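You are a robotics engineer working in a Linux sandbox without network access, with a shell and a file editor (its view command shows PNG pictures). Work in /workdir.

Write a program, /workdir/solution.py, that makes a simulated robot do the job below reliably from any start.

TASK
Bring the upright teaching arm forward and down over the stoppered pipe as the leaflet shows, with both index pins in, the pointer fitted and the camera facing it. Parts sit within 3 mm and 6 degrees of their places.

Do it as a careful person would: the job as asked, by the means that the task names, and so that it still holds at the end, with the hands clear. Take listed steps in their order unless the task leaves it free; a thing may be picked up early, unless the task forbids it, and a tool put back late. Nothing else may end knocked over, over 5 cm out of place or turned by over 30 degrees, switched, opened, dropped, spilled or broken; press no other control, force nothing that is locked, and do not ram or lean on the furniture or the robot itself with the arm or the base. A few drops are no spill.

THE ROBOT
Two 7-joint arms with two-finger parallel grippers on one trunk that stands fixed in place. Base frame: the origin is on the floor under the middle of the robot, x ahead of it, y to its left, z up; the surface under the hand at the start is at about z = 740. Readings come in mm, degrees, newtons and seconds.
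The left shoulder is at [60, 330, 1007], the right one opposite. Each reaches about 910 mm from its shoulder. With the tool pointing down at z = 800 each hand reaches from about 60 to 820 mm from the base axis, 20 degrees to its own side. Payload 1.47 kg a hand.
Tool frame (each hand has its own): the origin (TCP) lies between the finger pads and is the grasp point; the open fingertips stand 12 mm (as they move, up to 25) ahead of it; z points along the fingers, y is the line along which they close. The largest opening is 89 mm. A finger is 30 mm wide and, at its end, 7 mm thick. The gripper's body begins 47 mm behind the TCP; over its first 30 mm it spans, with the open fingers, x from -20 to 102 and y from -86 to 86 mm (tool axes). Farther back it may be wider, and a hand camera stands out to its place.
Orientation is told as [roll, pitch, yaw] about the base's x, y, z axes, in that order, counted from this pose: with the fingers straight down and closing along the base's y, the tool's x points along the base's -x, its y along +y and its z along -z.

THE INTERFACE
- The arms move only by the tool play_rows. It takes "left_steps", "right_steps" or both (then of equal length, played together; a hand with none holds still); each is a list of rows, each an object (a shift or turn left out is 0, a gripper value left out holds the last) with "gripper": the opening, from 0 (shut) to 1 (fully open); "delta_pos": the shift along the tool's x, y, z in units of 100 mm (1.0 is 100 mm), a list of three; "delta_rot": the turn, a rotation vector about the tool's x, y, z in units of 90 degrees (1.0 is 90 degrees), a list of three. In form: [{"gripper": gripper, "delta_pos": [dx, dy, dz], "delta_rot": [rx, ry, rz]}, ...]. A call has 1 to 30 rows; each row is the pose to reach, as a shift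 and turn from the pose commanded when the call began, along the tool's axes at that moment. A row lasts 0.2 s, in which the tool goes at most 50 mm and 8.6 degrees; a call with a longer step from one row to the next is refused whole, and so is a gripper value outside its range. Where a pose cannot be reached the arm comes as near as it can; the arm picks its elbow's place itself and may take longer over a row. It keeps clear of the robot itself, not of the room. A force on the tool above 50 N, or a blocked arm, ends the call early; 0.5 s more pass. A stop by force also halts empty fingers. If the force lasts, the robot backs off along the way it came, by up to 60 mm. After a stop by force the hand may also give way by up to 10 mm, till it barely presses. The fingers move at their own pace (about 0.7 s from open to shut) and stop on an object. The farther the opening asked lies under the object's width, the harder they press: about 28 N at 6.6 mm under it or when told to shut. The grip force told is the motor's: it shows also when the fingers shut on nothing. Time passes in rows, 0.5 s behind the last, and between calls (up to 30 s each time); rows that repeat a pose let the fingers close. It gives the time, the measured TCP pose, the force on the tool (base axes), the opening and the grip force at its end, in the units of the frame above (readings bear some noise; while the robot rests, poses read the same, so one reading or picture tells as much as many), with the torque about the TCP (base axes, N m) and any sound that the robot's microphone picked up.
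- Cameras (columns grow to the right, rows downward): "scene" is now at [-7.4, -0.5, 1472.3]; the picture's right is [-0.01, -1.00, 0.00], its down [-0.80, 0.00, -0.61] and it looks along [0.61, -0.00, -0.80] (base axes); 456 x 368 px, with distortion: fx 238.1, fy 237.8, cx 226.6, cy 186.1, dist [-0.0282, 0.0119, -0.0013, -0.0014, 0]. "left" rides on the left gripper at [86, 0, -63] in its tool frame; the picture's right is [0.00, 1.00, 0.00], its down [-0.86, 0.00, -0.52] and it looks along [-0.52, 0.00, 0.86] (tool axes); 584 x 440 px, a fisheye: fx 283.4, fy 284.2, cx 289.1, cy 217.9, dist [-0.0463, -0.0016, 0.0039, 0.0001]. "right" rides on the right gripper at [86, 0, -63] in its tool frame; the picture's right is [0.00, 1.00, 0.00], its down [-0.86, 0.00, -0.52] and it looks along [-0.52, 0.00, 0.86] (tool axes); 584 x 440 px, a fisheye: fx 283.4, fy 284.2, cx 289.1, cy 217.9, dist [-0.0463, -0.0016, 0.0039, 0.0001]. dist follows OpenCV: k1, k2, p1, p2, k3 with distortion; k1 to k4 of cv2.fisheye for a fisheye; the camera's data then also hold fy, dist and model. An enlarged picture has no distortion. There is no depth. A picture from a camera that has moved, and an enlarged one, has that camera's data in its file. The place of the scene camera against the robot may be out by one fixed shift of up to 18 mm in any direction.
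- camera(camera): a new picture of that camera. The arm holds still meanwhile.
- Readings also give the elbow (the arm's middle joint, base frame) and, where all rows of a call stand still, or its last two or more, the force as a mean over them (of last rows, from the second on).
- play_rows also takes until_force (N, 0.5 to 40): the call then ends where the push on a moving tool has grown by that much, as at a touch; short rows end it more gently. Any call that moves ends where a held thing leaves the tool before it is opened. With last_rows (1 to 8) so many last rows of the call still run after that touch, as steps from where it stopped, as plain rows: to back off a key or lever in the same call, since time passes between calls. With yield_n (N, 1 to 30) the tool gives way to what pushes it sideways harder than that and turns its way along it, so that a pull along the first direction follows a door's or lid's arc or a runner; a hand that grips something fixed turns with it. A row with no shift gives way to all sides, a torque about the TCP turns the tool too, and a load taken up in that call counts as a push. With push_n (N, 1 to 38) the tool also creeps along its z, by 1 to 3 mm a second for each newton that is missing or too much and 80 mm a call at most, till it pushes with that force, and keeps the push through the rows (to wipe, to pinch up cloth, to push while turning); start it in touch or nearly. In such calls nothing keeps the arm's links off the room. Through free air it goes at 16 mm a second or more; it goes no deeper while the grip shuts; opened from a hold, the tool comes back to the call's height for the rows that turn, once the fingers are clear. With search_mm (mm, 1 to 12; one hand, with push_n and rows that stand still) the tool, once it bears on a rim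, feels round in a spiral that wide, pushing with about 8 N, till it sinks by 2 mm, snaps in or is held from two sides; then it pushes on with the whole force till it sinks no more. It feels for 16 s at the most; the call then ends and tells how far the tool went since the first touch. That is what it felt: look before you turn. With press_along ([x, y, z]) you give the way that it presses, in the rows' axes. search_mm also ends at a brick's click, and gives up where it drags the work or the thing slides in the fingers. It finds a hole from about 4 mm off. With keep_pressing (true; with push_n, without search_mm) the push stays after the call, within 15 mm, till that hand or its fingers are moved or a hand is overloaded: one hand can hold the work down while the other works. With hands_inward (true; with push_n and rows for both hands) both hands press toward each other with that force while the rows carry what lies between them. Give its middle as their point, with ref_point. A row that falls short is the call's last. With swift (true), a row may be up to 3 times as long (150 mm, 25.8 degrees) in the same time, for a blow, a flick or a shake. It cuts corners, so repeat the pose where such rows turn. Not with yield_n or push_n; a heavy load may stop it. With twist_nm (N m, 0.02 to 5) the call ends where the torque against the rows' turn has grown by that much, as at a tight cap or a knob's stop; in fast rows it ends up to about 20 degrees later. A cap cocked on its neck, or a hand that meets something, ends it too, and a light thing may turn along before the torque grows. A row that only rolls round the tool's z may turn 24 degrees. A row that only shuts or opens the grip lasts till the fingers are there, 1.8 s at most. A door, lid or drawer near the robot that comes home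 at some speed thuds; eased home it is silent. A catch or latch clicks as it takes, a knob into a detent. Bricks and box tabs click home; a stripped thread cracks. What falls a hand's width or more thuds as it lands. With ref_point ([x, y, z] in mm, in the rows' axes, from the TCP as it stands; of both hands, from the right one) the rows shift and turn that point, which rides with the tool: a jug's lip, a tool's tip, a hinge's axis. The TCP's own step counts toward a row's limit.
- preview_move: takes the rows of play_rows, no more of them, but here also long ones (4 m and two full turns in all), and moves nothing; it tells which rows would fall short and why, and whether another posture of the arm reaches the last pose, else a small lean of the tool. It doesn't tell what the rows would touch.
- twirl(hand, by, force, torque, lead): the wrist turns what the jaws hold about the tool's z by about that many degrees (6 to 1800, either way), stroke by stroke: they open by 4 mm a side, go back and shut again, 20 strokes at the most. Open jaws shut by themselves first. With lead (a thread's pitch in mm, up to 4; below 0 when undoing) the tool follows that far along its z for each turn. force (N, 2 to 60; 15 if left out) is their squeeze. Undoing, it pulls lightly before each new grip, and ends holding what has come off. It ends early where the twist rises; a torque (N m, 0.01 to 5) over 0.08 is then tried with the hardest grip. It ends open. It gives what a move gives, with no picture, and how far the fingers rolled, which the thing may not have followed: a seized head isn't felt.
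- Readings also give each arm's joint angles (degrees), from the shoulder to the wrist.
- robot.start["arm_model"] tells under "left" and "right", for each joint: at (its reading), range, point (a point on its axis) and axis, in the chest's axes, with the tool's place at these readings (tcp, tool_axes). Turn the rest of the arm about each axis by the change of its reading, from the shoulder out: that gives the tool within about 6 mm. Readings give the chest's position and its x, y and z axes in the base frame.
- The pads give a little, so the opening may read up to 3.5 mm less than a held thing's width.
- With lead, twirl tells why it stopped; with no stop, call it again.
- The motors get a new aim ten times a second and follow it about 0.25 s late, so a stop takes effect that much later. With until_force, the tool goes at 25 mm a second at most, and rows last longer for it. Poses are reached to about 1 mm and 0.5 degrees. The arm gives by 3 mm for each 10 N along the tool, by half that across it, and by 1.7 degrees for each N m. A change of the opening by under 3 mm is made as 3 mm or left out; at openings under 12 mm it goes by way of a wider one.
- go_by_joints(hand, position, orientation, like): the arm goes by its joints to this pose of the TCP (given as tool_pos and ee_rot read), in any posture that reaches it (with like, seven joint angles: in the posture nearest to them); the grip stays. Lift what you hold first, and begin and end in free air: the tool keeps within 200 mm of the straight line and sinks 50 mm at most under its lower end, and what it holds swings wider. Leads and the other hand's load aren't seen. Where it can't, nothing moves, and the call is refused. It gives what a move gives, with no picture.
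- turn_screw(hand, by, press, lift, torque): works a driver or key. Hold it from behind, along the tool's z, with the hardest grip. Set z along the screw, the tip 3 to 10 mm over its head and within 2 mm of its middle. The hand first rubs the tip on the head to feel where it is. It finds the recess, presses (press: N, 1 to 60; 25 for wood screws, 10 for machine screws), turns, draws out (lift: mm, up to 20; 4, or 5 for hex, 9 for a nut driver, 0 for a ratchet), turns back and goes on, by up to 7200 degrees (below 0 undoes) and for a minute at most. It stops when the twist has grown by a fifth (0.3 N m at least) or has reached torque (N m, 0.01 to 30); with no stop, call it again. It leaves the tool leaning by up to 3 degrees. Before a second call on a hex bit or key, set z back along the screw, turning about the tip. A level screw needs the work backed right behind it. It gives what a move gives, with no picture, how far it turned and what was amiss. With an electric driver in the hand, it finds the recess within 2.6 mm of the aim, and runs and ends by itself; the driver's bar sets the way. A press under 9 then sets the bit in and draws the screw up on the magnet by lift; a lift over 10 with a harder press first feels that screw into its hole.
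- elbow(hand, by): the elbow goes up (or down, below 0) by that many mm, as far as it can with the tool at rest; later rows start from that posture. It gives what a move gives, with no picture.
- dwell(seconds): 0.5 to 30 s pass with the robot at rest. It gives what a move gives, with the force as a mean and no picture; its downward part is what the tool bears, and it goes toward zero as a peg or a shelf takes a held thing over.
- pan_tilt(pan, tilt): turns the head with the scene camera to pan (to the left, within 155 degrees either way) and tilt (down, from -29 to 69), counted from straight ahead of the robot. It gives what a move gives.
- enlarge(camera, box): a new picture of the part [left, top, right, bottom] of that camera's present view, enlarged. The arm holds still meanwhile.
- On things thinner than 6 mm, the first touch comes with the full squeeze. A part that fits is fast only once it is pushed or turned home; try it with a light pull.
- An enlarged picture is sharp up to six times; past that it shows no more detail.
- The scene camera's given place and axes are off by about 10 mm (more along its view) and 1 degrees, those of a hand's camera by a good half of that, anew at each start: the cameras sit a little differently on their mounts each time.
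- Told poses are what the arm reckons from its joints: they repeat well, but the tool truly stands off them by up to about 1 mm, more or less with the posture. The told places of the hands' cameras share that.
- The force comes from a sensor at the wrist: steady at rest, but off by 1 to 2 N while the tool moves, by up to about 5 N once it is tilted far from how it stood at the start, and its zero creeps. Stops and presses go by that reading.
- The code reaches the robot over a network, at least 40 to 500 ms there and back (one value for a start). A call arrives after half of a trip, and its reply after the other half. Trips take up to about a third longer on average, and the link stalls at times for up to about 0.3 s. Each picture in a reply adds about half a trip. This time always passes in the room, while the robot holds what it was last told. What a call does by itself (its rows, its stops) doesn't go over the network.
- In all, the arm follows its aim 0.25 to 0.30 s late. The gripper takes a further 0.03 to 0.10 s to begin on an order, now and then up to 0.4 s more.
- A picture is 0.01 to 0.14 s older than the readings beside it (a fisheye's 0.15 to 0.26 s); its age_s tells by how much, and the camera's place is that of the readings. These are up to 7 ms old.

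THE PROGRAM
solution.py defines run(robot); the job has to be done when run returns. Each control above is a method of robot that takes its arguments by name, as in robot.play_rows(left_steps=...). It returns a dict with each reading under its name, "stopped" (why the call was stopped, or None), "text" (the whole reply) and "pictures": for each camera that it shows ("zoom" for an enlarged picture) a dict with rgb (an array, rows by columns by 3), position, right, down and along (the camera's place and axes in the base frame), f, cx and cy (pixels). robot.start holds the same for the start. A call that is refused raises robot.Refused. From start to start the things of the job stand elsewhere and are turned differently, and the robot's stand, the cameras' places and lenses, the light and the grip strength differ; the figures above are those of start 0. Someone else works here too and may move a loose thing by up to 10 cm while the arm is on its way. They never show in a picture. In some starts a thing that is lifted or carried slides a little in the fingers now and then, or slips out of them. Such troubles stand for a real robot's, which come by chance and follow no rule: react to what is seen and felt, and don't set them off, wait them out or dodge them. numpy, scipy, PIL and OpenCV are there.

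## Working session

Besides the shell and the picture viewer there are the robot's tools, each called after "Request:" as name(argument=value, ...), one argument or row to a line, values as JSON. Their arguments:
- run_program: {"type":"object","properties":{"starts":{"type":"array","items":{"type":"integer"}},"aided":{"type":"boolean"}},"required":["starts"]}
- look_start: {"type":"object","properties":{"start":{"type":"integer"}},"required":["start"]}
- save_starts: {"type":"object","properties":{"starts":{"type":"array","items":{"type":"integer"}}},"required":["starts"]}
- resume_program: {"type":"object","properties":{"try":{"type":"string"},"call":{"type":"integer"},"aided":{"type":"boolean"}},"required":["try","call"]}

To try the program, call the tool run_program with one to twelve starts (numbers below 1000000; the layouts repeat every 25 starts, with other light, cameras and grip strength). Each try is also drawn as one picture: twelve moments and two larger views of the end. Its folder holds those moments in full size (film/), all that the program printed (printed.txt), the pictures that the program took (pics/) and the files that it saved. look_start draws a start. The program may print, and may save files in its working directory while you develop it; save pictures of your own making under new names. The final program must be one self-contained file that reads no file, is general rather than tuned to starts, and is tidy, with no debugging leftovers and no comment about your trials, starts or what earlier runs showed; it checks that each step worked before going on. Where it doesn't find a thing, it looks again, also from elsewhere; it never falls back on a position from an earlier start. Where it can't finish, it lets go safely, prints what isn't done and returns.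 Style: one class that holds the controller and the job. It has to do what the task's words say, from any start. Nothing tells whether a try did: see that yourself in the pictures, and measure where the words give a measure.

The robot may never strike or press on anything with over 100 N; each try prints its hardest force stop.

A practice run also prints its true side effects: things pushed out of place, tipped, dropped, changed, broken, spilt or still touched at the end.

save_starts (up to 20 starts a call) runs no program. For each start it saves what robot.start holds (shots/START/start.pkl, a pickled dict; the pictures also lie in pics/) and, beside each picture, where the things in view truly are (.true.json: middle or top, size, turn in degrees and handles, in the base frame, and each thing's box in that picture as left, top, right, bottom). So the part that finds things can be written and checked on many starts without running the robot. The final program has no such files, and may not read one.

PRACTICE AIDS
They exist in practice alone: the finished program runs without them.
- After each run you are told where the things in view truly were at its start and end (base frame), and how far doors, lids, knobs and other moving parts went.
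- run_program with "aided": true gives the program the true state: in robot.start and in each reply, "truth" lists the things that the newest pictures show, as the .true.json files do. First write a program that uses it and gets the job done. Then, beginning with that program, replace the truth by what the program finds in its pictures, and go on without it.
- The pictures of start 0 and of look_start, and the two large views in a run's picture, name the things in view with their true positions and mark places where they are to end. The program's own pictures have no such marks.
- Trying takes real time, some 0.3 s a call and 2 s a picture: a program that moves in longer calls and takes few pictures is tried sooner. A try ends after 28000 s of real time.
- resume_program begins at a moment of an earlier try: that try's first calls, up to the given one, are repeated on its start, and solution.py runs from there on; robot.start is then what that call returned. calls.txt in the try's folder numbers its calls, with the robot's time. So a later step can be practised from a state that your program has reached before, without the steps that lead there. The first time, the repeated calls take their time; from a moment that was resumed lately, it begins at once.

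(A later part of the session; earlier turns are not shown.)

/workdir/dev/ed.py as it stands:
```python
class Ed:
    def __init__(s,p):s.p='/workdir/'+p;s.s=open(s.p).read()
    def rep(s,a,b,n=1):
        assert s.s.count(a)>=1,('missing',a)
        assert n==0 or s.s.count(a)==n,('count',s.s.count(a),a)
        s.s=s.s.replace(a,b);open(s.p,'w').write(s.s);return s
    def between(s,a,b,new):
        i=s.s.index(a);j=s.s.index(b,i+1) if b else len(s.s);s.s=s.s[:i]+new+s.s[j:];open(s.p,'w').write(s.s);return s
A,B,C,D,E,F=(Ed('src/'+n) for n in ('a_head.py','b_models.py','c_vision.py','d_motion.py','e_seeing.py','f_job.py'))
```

```bash
cd /workdir && ls && cat build.sh && wc -l src/*.py && cat src/d_motion.py
```

```text
build.sh
dev
m.png
m2.png
mont.py
pics
runs
shots
solution.py
src
start0
tr.py
#!/bin/bash
cd /workdir; cat src/[a-f]_*.py > solution.py
if [ "$1" = dev ]; then cat dev/harness.py >> solution.py; fi
if [ -n "$2" ]; then echo "$2" >> solution.py; fi
cat src/[a-f]_*.py > dev/cur.py; python3 -m py_compile solution.py && rm -rf __pycache__
   148 src/a_head.py
   258 src/b_models.py
   246 src/c_vision.py
   306 src/d_motion.py
   301 src/e_seeing.py
   627 src/f_job.py
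  1886 total
class TeachingArmJob:
    """Drives both arms through the leaflet's steps. A step that goes wrong raises RuntimeError."""

    def __init__(self, robot):
        self.robot = robot
        self.troubles = (RuntimeError, ValueError, cv2.error, robot.Refused)
        self.state = dict(robot.start)
        self.chest = pose(self.state['chest position'], np.transpose(self.state['chest axes']))
        self.aim = {hand: self.tool(hand) for hand in HANDS}  # the poses last commanded
        self.lens = {hand: robot.start['pictures'][hand] for hand in HANDS}
        self.told_eye = {hand: inv(self.tool(hand)) @ told_pose(self.lens[hand]) for hand in HANDS}
        self.eye = dict(self.told_eye)  # each hand's camera in its tool's frame, as calibrated
        self.kit, self.angles = None, np.zeros(3)
        self.lead = np.array([0, 0.7, 0])  # how far each link lags behind the hand that turns it
        self.leaflet_place, self.leaflet, self.holder = pose((160, -150, 0)), [], []
        self.barred = {hand: [] for hand in HANDS}  # postures that an arm failed to reach
        self.trail = {hand: [] for hand in HANDS}  # the postures by which it came, the latest first
        self.loose = []  # (score, kind, place) of the parts lying about
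        self.phantoms = []  # spots where a part seemed to lie, but did not
        self.fitted = {}  # the parts in their seats, by name, with their poses against these
        self.hand = self.name = self.kind = None  # the hand at work and what it has taken
        self.held = self.source = None  # that part's pose in the tool's frame, and where it was taken
        self.lost = None  # where a part has just slipped out
        self.misses = Counter()  # how often each part did not go in

    # -------------------------------------------------------------------------------- moving

    def call(self, control, **arguments):
        reply = getattr(self.robot, control)(**arguments)
        self.state.update(reply)
        return reply

    def tool(self, hand):
        roll, pitch, yaw = self.state[hand + '_ee_rot']
        return pose(self.state[hand + '_tool_pos'],
                    turn(Z, yaw) @ turn(Y, pitch) @ turn(X, roll) @ DOWN)

    def joints(self, hand):
        return np.array(self.state[hand + '_joint angles'], float)

    def opening(self):
        return self.state[self.hand + '_opening']

    def drive(self, path, opening=None, **options):
        """Plays poses as rows of the working hand. Tells why it was stopped, or None."""
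        hand = self.hand
        for first in range(0, len(path), 21):
            goals, rows = path[first:first + 21], []
            for goal in goals:
                change = inv(self.aim[hand]) @ goal
                spin = Rotation.from_matrix(change[:3, :3]).as_rotvec(degrees=True)
                rows.append(dict(delta_pos=(change[:3, 3] / 100).tolist(), delta_rot=(spin / 90).tolist()))
                if opening is not None:
                    rows[-1]['gripper'] = min(opening / WIDEST, 1.0)
            stopped = self.call('play_rows', **{hand + '_steps': rows}, **options)['stopped']
            self.aim[hand], tool = goals[-1], self.tool(hand)
            distance, angle = apart(goals[-1], tool)
            if stopped or distance > 4 or angle > 2.5 or 'push_n' in options:
                nearest = min(goals, key=lambda goal: sum(apart(goal, tool)))
                self.aim[hand] = pose(tool[:3, 3], nearest[:3, :3]) if apart(nearest, tool)[1] < 1 else tool
                self.check_grip()
                return stopped or 'the arm fell short'
            self.check_grip()
        return None

    def slide(self, goal, step=15.0, **options):
        """Goes straight to a pose. Tells why it was stopped, or None."""
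        return self.drive(sweep(self.aim[self.hand], goal, step) + [goal], **options)

    def shift(self, way, step=15.0, **options):
        return self.slide(pose(way) @ self.aim[self.hand], step, **options)

    def set_fingers(self, opening):
        self.call('play_rows', **{self.hand + '_steps': [dict(gripper=min(opening / WIDEST, 1.0))]})

    def close_on(self, width, least=0):
        """Shuts the fingers gently. Tells whether they hold something about this wide, or down to a least."""
        self.set_fingers(width + 5)
        self.set_fingers(0)
        return (least or width - 4) < self.opening() + 0.5 < width + 4

    def check_grip(self):
        if self.held is not None and self.opening() < (4 if by_shaft(self.kind, self.held) else 12):
            self.held, self.lost = None, self.tool(self.hand) @ self.held
            raise RuntimeError(f'the {self.kind} slipped out of the fingers')

    def go_by_joints(self, goal, like):
        try:
            stopped = self.call('go_by_joints', hand=self.hand, position=goal[:3, 3].tolist(),
                                orientation=bearings(goal[:3, :3] @ DOWN), like=like.tolist())['stopped']
        except self.robot.Refused as refusal:
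            stopped = refusal
        self.aim[self.hand] = self.tool(self.hand) if stopped else goal
        self.check_grip()
        if stopped:
            self.barred[self.hand].append(like)
            raise RuntimeError(f'the {self.hand} hand did not arrive: {stopped}')

    def travel(self, route, opening=None):
        """Takes the working hand along a route, sets its fingers and lets it come to rest for pictures."""
        hand, (goal, corners, _) = self.hand, route
        postures = np.vstack([np.linspace(a, b, int(abs((b - a) * LEVERS).max() / 500) + 2)[1:]
                              for a, b in zip(corners, corners[1:])])
        for tool, posture in zip([*self.chain(hand, postures)[0][:-1], goal], postures):
            self.go_by_joints(tool, posture)
        self.trail[hand] = corners[::-1]
        if opening is not None and abs(opening - self.opening()) > 1.5:
            self.set_fingers(opening)
        else:
            self.call('dwell', seconds=0.5)

    def park(self):
        """Takes the working hand aside; if it is hemmed in, it first feels its way back and up."""
        hand, points = self.hand, self.hull(self.opening(), self.kind, self.held)
        for way in (None, self.aim[hand][:3, 2] * -40, Z * 50, Z * 50):
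            if way is not None:
                self.shift(way, 5, until_force=5)
            route = self.route(hand, self.joints(hand), [PARKED[hand]], points, self.obstacles(hand))
            if route:
                return self.travel(route)
        raise RuntimeError(f'there is no clear way out for the {hand} hand')

    def use(self, hand):
        if self.hand not in (None, hand):
            self.park()
        self.hand = hand

    # ------------------------------------------------------------------------------ planning

    def chain(self, hand, postures):
        """For rows of joint angles: the tool's pose, a point on each joint's axis, and that axis."""
        model = self.state['arm_model'][hand]
        frames, points, lines = np.tile(self.chest, (len(postures), 1, 1)), [], []
        axes, origin = frames[:, :3, :3], frames[:, :3, 3]
        for point, axis, angles in zip(model['point'], model['axis'], (postures - model['at']).T):
            points.append(origin + axes @ point)
            lines.append(axes @ axis)
            axes[:] = axes @ Rotation.from_rotvec(np.outer(angles, axis), degrees=True).as_matrix()
            origin[:] = points[-1] - axes @ point
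        tools = frames @ pose(model['tcp'], np.transpose(model['tool_axes']))
        return tools, np.stack(points, 1), np.stack(lines, 1)

    def solve(self, hand, postures, goal, rounds, locked=()):
        """Takes rows of joint angles to a pose of the tool by least steps, as the robot does.

        Gives them, and which of them got there.
        """
        for _ in range(rounds):
            tools, points, lines = self.chain(hand, postures)
            slopes = np.dstack([np.cross(lines, tools[:, None, :3, 3] - points) / 300, lines])
            slopes[:, locked] = 0
            spins = Rotation.from_matrix(goal[:3, :3] @ tools[:, :3, :3].swapaxes(1, 2)).as_rotvec()
            misses = np.c_[(goal - tools)[:, :3, 3] / 300, spins]
            steps = np.degrees(slopes @ np.linalg.solve(
                slopes.swapaxes(1, 2) @ slopes + 1e-4 * np.eye(6), misses[..., None]))[..., 0]
            postures = postures + steps * 30 / np.maximum(abs(steps).max(1, keepdims=True), 30)
        return postures, norm(misses, axis=1) < 0.01

    def links(self, hand, postures):
        """For rows of joint angles: the tool's pose, and points along the middle of forearm and wrist."""
        tools, points, lines = self.chain(hand, postures)
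        forearm = np.linspace(points[:, 3], points[:, 5], 8, axis=1)
        bow = forearm[:, -3:] + lines[:, None, 5] * FOREARM_BOW * (1 if hand == 'left' else -1)
        wrist = tools[:, None, :3, 3] - tools[:, None, :3, 2] * [[195], [260]]
        return tools, np.hstack([forearm, bow, wrist])

    def shoulder(self, hand):
        return apply(self.chest, self.state['arm_model'][hand]['point'][0])

    def spare(self, hand, tool):
        """How much of the arm's length is to spare with the tool at this pose."""
        x, y, z = apply(inv(tool), self.shoulder(hand))
        return ARM_LENGTH - np.hypot(np.hypot(x, y) - WRIST_ASIDE, z + WRIST_BEHIND)

    def postures(self, hand, goals, bodies):
        """The postures at the first goal from which the tool can go straight on through the others.

        Each comes with its cost and with the posture at the last goal.
        """
        if any(self.spare(hand, goal) < 0 for goal in goals):
            return []
        seeds = [(30 - elbow, 25, elbow, 100, wrist, 60, roll) for elbow, wrist, roll
                 in product(range(-55, 40, 15), (-100, 0, 100), (-120, 0, 120))]
        first, there = self.solve(hand, np.array(seeds, float), goals[0], 14, [2])
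        first = (first[there] + 180) % 360 - 180
        first = first[((first > JOINT_LIMITS[0]) & (first < JOINT_LIMITS[1])).all(1)]
        if not len(first):
            return []
        stages, good = [first[np.unique(first[:, 2:5:2].round(-1), axis=0, return_index=True)[1]]], True
        for goal in (t for a, b in zip(goals, goals[1:]) for t in sweep(a, b)):
            stage, there = self.solve(hand, stages[-1], goal, 3)
            good &= there & (abs(stage - stages[-1]).max(1) < 20)
            stages.append(stage)
        options = []
        for way in np.stack(stages, 1)[np.broadcast_to(good, len(stages[0]))]:
            margins = np.minimum(way - JOINT_LIMITS[0], JOINT_LIMITS[1] - way).min(0)
            room = clearance(self.links(hand, way)[1], bodies, 90)
            if margins.min() > 0 and room > LINK_RADIUS + 5:
                cost = np.maximum(25 - margins, 0).sum() + abs(way[0, 2] + 10) / 3 - 2 * room
                options.append((cost, way[0], way[-1]))
        return options

    def scenery(self, angles=None, but=()):
        """Shapes of the kit with what is fitted to it, and of the leaflet."""
        angles = self.angles if angles is None else angles
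        return kit_shapes(self.kit, angles) + self.leaflet + self.fitted_shapes(self.kit, angles, but)

    def fitted_shapes(self, kit, angles, but=()):
        return [(corners, None) for name, off in self.fitted.items() if name not in but
                for corners, _ in moved(seat_of(name, kit, angles) @ off, PARTS[SEATS[name][0]]['shapes'])]

    def obstacles(self, hand, but=None, angles=None):
        """All that a hand has to keep clear of, but for a loose part's place or a fitted part's name."""
        shapes = self.scenery(angles, [but] if isinstance(but, str) else ()) + self.holder
        for _, kind, place in self.loose:
            if place is not but:
                shapes += moved(place, PARTS[kind]['shapes'])
        other = HANDS[hand == 'left']
        shoulder, elbow, wrist = self.chain(other, EASY_JOINTS[None])[1][0, 1::2]
        joints = [JOINT_BALL + point for point in (shoulder * (1, 1, 0), shoulder, elbow, wrist)]
        shapes += [(np.vstack(limb), None) for limb in zip(joints, joints[1:])]
        return solids(shapes + moved(PARKED[other], HAND_BOX) + HEAD_MAST + moved(self.kit, FURNITURE))

    @staticmethod
    def hull(opening, kind=None, held=None):
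        """Points on a hand and on what it holds."""
        points = [hand_points(int(opening), 22)]
        if held is not None:
            points += [apply(held, skin(box(*zip(corners.min(0), corners.max(0))), 16))
                       for corners, _ in PARTS[kind]['shapes']]
        return np.vstack(points)

    @staticmethod
    def leeway(poses, opening, bodies):
        """The room that a hand has at these poses; the pads, being known best, count 6 mm more."""
        points = hand_points(int(opening), 6)
        pads, rest = (clearance(np.array([apply(t, part) for t in poses]), bodies, 16)
                      for part in (points[points[:, 2] > 5], points[points[:, 2] <= 5]))
        return min(pads + 6, rest) if pads > 1 else 0

    def exits(self, hand, posture):
        """Ways from a posture out into free air, each a list of postures."""
        start = self.chain(hand, posture[None])[0][0]
        x, y, z = apply(inv(self.kit), start[:3, 3])
        high, front, side = max(z + 20, 150), min(x - 20, -190), max(y, 220) if y > -60 else min(y, -400)
        inward = unit((self.shoulder(hand) - start[:3, 3]) * (1, 1, 0))
        low, top = np.minimum(JOINT_LIMITS[0], posture) - 3, np.maximum(JOINT_LIMITS[1], posture) + 3
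        ways = [[posture]]
        for places in ([(x, y, high)], [(front, y, z)], [(x, y, high), (front, y, high)],
                       [(x, y, high + 110)], [(x, y, high + 110), (front, y, high + 110)],
                       [(x, side, high)], [(x, side, high), (front, side, high)],
                       [(x, y, high) + 120 * inward], [(front, y, z + 35)],
                       [(x, y + 90, z)], [(x, y - 90, z)], [(x, y - 90, z), (front, y - 90, z)]):
            way = [posture]
            for place in apply(self.kit, places):
                goal = pose(place, start[:3, :3])
                goal = pose(inward * 1.2 * max(5 - self.spare(hand, goal), 0)) @ goal
                (station,), (there,) = self.solve(hand, way[-1][None], goal, 5)
                if there and (station > low).all() and (station < top).all():
                    way.append(station)
            if len(way) > len(places):
                ways.append(way)
        return ways

    def route(self, hand, joints, goals, points, bodies, laden=False):
        """A clear way from a posture to the first goal, from which the tool can go on through the others.

        A laden hand keeps low, so that what slips out of it does not bounce far.
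        Gives that goal, the postures on the way to it and the posture at the last goal; or None.
        """
        options = self.postures(hand, goals, bodies)
        options.sort(key=lambda option: option[0] + length([joints, option[1]]) / 40)
        (start,), arm = self.links(hand, joints[None])
        ends = [(t[:3, 3], clearance(apply(t, points), bodies) - 2) for t in (start, goals[0])]
        arm_room = clearance(arm, bodies, 80) - 2

        def clear(corners, wanted):
            postures = np.vstack([np.linspace(a, b, int(length([a, b]) / 16) + 2)
                                  for a, b in zip(corners, corners[1:] or corners)])
            if any(norm((postures[1:] - barred) * LEVERS, axis=1).min() < 20 for barred in self.barred[hand]):
                return False
            tools, links = self.links(hand, postures)
            clouds = points @ tools[:, :3, :3].swapaxes(1, 2) + tools[:, None, :3, 3]
            needs = np.min([np.where(norm(tools[:, :3, 3] - end, axis=1) < 70, min(room, wanted), wanted)
                            for end, room in ends], 0)
            away = np.min([norm((tools[:, :3, 3] - end)[:, :2], axis=1) for end, _ in ends], 0) > 90
            return (clouds[away, :, 2].min(initial=np.inf) > TABLE + (35 if laden else 5 * wanted)
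                    and clearance(links, bodies, 80) > min(LINK_RADIUS + wanted / 4, arm_room)
                    and all(clearance(clouds[needs == need], bodies, need) >= need
                            for need in set(needs) if need > 0))

        def effort(ways):
            postures = np.array(sum(ways, []))
            return length(postures) + 4 * laden * self.chain(hand, postures)[0][:, 2, 3].max()

        if not options:
            return None
        starts = self.exits(hand, joints) + [[joints] + self.trail[hand][:count] for count in (2, 3, 4)]
        for wanted in (20, 9):
            outs = [way for way in starts if clear(way, wanted)]
            for _, first, last in options[:3]:
                ins = [way[::-1] for way in self.exits(hand, first) if clear(way, wanted)]
                for out, hub, back in sorted(product(outs, ([], [EASY_JOINTS]), ins), key=effort)[:60]:
                    if clear(out[-1:] + hub + back[:1], wanted):
                        return goals[0], out + hub + back, last
        return None
```

```bash
cd /workdir && python3 - <<'X'
exec(open('dev/ed.py').read())
D.rep("        for wanted in (20, 9):\n", "        for wanted, few in ((20, 60), (9, 150)):\n")
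D.rep("key=effort)[:60]:", "key=effort)[:few]:")
X
./build.sh; ls /tmp/new*.txt; tail -n 15 /tmp/new2.txt | cut -c1-260; cat dev/sim.py | head -120
```

```text
/tmp/new.txt
/tmp/new2.txt
/tmp/new3.txt
9/1 45s cpu28 n248 nolook l 275 pipe:l0 ^110 stop:l-7 ^269 shou:l0 ^96 elbo:l0 ^147 short12.5 poin:r0 ^167 came:r-20 ^121 down came:r0 ^75 | OK 
10/1 19s cpu2 n251 pipe:l0 ^54 stop:l0 ^69 shou:l0 ^96 elbo:l0 ^148 short12.5 poin:r0 ^167 came:l40 ^121 down came:r0 ^75 | OK 
11/1 22s cpu7 n236 pipe:l0 ^41 stop:l0 ^87 shou:l0t ^96 elbo:l0 ^148 short12.5 poin:r0 ^167 came:r0 ^65 | OK 
0/2 36s cpu18 n251 pipe:l0 ^76 stop:l0 ^359 shou:l0 ^96 elbo:l0 ^148 short12.5 poin:r0 ^167 came:l-20 ^121 down came:r0 ^75 | OK 
1/2 21s cpu3 n248 pipe:l0 ^54 stop:l0 ^116 shou:l0 ^96 elbo:l0 ^148 short12.5 poin:r0 ^167 came:r-20 ^183 down came:r0 ^75 | OK 
2/2 27s cpu5 n243 pipe:l0 ^110 stop:l0at ^116 shou:l0 ^96 elbo:l0 ^147 short12.5 poin:r0 ^167 came:r40 ^57 down came:r0 ^75 | OK 
3/2 23s cpu9 n226 pipe:l0 ^66 stop:l7 ^116 shou:l0 ^96 elbo:l0 ^147 short12.5 poin:r0 ^167 came:r0 ^77 | OK 
4/2 18s cpu3 n245 pipe:l-7a ^83 stop:l0 ^69 shou:l0 ^96 elbo:l0 ^148 short12.5 poin:r0 ^167 came:r-20 ^70 down came:r0 ^75 | OK 
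5/2 26s cpu9 n239 pipe:l0 ^56 stop:l7 ^75 shou:l0 ^96 elbo:l0 ^147 short12.5 poin:r0 ^167 came:r0 ^22 down came:r0 ^76 | OK 
6/2 18s cpu2 n241 pipe:l0 ^54 stop:l0 ^69 shou:l0 ^96 elbo:l0 ^148 short12.5 poin:r0 ^167 came:r40 ^89 down came:r0 ^75 | OK 
7/2 26s cpu9 n237 pipe:l0 ^55 stop:l7 ^69 shou:l0 ^96 elbo:l0 ^147 short12.5 poin:r0 ^167 came:r40 ^121 down came:r0 ^75 | OK 
8/2 18s cpu2 n239 pipe:l0 ^45 stop:l0 ^69 shou:l0 ^96 elbo:l0 ^148 short12.5 poin:r0 ^167 came:r40 ^121 down came:r0 ^75 | OK 
9/2 76s cpu60 n240 nolook l 275 pipe:l7 ^54 stop:l7 ^69 shou:l0 ^96 elbo:l0 ^147 short12.5 poin:r0 ^167 came:r-20 ^121 down came:r0 ^75 | OK 
10/2 24s cpu6 n247 pipe:l0 ^48 stop:l0 ^116 shou:l0 ^96 elbo:l0 ^148 short12.5 poin:r0 ^167 came:l-20 ^121 down came:r0 ^75 | OK 
11/2 17s cpu2 n231 pipe:l7 ^69 stop:l0 ^116 shou:l0 ^96 elbo:l0 ^148 short12.5 poin:r0 ^167 came:r0 ^61 | OK 
# kinematic dry run of the whole job with perception stubbed
import sys,pickle,glob,json,time,traceback
exec(open('/workdir/dev/cur.py').read())
np.set_printoptions(precision=0,suppress=True,linewidth=200)
import warnings; warnings.filterwarnings('ignore', message='Gimbal')
def truth(n):
    T={}
    for f in glob.glob(f'/workdir/shots/{n}/**/*.true.json',recursive=True):
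        j=json.load(open(f));j=j if isinstance(j,list) else j.get('things',j)
        for t in j:T[(t['name'],tuple(t['centre']))]=t
    L=[];holder=[]
    for t in T.values():
        k=t['name'].split()[-1];c=np.array(t['centre'],float)
        if k=='arm':Y=c[1]
        if k not in PARTS:continue
        pitch=90 if t['tilt']>45 else 0
        yaw={'pin':t['yaw'],'camera':t['yaw']+90*(pitch>0)}.get(k,0)
        r=pose(axes=turn(Z,yaw))@resting(k,pitch,0)
        mid=apply(r,(0,0,max(c[:,2].max() for c,_ in PARTS[k]['shapes'])/2))
        place=pose((c[0]-mid[0],c[1]-mid[1],740))@r;L.append((.8,k,place))
        if k=='pointer':holder=moved(pose((c[0],c[1],740),turn(Z,t['yaw'])),HOLDER)
    return Y,L,holder
class R:
    class Refused(Exception):pass
class Sim(TeachingArmJob):
    verbose=False
    def setup(s,Y,L,holder,leaf):s.T=(Y,L,holder,leaf);s.notes=[];s.n=0;s.cpu=0;s.t0=time.process_time();s.bad=[];s.cmd=dict(s.aim)
    def step(s,h,goal):
        (q,),(ok,)=s.solve(h,s.joints(h)[None],goal,4)
        if not ok:s.bad.append(('ik',h,goal[:3,3]))
        lo,hi=np.transpose(s.state['arm_model'][h]['range'])
        if ((q<lo)|(q>hi)).any() or q[3]<28:s.bad.append(('limit',h,q.round()))
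        s.state[h+'_joint angles']=q;s.state[h+'_tool_pos']=goal[:3,3];s.state[h+'_ee_rot']=Rotation.from_matrix(goal[:3,:3]@DOWN).as_euler('xyz',degrees=True);s.cmd[h]=goal
    def call(s,control,**a):
        s.n+=1;h=s.hand;s.cpu=max(s.cpu,time.process_time()-s.t0)
        if control=='play_rows':
            c=s.cmd[h]
            for r in a[h+'_steps']:
                if 'delta_pos' in r:
                    g=c@nudge(np.r_[np.array(r['delta_pos'])*100,np.array(r['delta_rot'])*90]);d=apart(s.cmd[h],g)
                    if d[0]>50 or d[1]>8.6:s.bad.append(('long row',d))
                    s.step(h,g)
                if 'gripper' in r:s.state[h+'_opening']=r['gripper']*WIDEST
        if control=='go_by_joints':
            if s.held is not None:s.top=max(getattr(s,'top',0),corners_of(s.kind,pose(a['position'],Rotation.from_euler('xyz',a['orientation'],degrees=True).as_matrix()@DOWN)@s.held)[:,2].min()-740)
            g=pose(a['position'],Rotation.from_euler('xyz',a['orientation'],degrees=True).as_matrix()@DOWN);like=np.array(a['like'])
            s.state[h+'_joint angles']=like.astype(float);s.step(h,g)
        if s.verbose and control not in ('pan_tilt','dwell'):print('  ',control[:2],h[0],len(a.get(h+'_steps',[])),s.state[h+'_tool_pos'],s.state[h+'_ee_rot'],s.joints(h))
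        s.t0=time.process_time();return dict(stopped=None)
    def find_kit(s):
        s.kit=pose((623,s.T[0],740));s.leaflet_place=s.T[3];s.leaflet=moved(s.kit@s.leaflet_place,LEAFLET)
    def look_from(s,*v):
        r=super().look_from(*v)
        if not r:s.notes.append('nolook %s %d'%(s.hand[0],v[1]))
        return r
    def snap(s):return dict(camera=s.hand,tool=s.tool(s.hand))
    def zoom(s,*a):return []
    def spot_kit(s,p):return s.kit
    def find_leaflet(s,*a):pass
    def reconcile(s,*a):return 1
    def survey(s,*p):
        if not s.holder:s.loose=list(s.T[1]);s.holder=s.T[2]
    def examine(s,kind,place,*a):return place,1
    def study(s,kind,place):s.notes.append('study');return place
    def close_on(s,w,*a):s.state[s.hand+'_opening']=w;return True
    def sight(s,name=None,fine=False):return name and seat_of(name,s.kit,s.angles)
    def inspect(s,name):return seat_of(name,s.kit,s.angles)
    def measure(s):pass
    def threaded(s):return True
    def plan_pick(s,name,place):
        r=super().plan_pick(name,place);s.notes.append('%s:%s%d%s%s'%(name[:4],r[0][0],r[1][1],'a'*bool(r[1][2])+'S'*any(r[1][3]),'t'*bool(r[2]-girth(SEATS[name][0],inv(grasp_of(SEATS[name][0],place,*r[1]))@place)<10)+'e'*bool(abs(r[1][0]@place[:3,2])>.9)+'k'*bool(.35<abs(r[1][0]@place[:3,2])<.9)) if r else name+':none');return r
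    def carry(s,rests):
        s.top=0;t0=s.n;r=super().carry(rests)
        if r:s.notes.append('^%d'%s.top)
        return r
    def put_down(s):
        super().put_down();s.notes.append('down')
    def feed(s,name,short=0):
        if short:s.notes.append('short%g'%short)
        super().feed(name,short)
    def persist(s,step,*a):
        if s.verbose:print('STEP',step.__name__,a)
        return step(*a)
def scatter(Y,L,holder,rng):
    # move each loose part by up to 10 cm, keeping it clear of the others and of the kit
    out=[]
    for sc,k,p in L:
        for _ in range(100):
            a=rng.uniform(0,360);d=turn(Z,a)@X*rng.uniform(0,100);m=middle_of(k,p)*(1,1,0)
            t=pose(m+d,turn(Z,rng.uniform(-40,40)))@pose(-m);q=t@p
            hs=moved(t,holder) if k=='pointer' else []
            pts=np.vstack([skin(box(*zip(c.min(0),c.max(0))),8) for c,_ in moved(q,PARTS[k]['shapes'])+hs])
            others=[x for _,kk,pp in out+L[len(out)+1:] for x in moved(pp,PARTS[kk]['shapes'])]+(holder if k!='pointer' else [])
            if clearance(pts,solids(others+kit_shapes(pose((623,Y,740)),np.zeros(3))))>15 and pts[:,0].min()>330 and (pts[:,0].max()<710 or pts[:,1].min()>Y+90):break
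        else:q=p;hs=holder
        if k=='pointer':holder=hs
        out.append((sc,k,q))
    return out,holder
def go(n,seed=0,verbose=False):
    r=R();r.start=pickle.load(open(f'/workdir/shots/{n}/start.pkl','rb'));j=Sim(r);j.verbose=verbose
    Y,L,holder=truth(n);rng=np.random.default_rng(seed*100+n)
    if seed:L,holder=scatter(Y,L,holder,rng)
    if verbose:print([(k,middle_of(k,p)) for _,k,p in L])
    j.setup(Y,L,holder,pose((rng.uniform(100,160),rng.uniform(-215,-90),0),turn(Z,rng.uniform(-7,7))));t0=time.time()
    import io,contextlib;o=io.StringIO()
    with contextlib.redirect_stdout(sys.stdout if verbose else o):j.work()
    return '%d/%d %.0fs cpu%.0f n%d %s | %s %s'%(n,seed,time.time()-t0,j.cpu,j.n,' '.join(j.notes),o.getvalue().replace('The teaching arm is set up.','OK').strip()[:100],j.bad[:2] or '')
def go2(a):return go(*a)
if __name__=='__main__':
    if sys.argv[1]=='v':print(go(int(sys.argv[2]),int(sys.argv[3]),True))
    else:
        from multiprocessing import Pool
        with Pool(2) as P:
            for l in P.imap(go2,[(n,int(s)) for s in sys.argv[1:] for n in range(12)]):print(l,flush=True)
```

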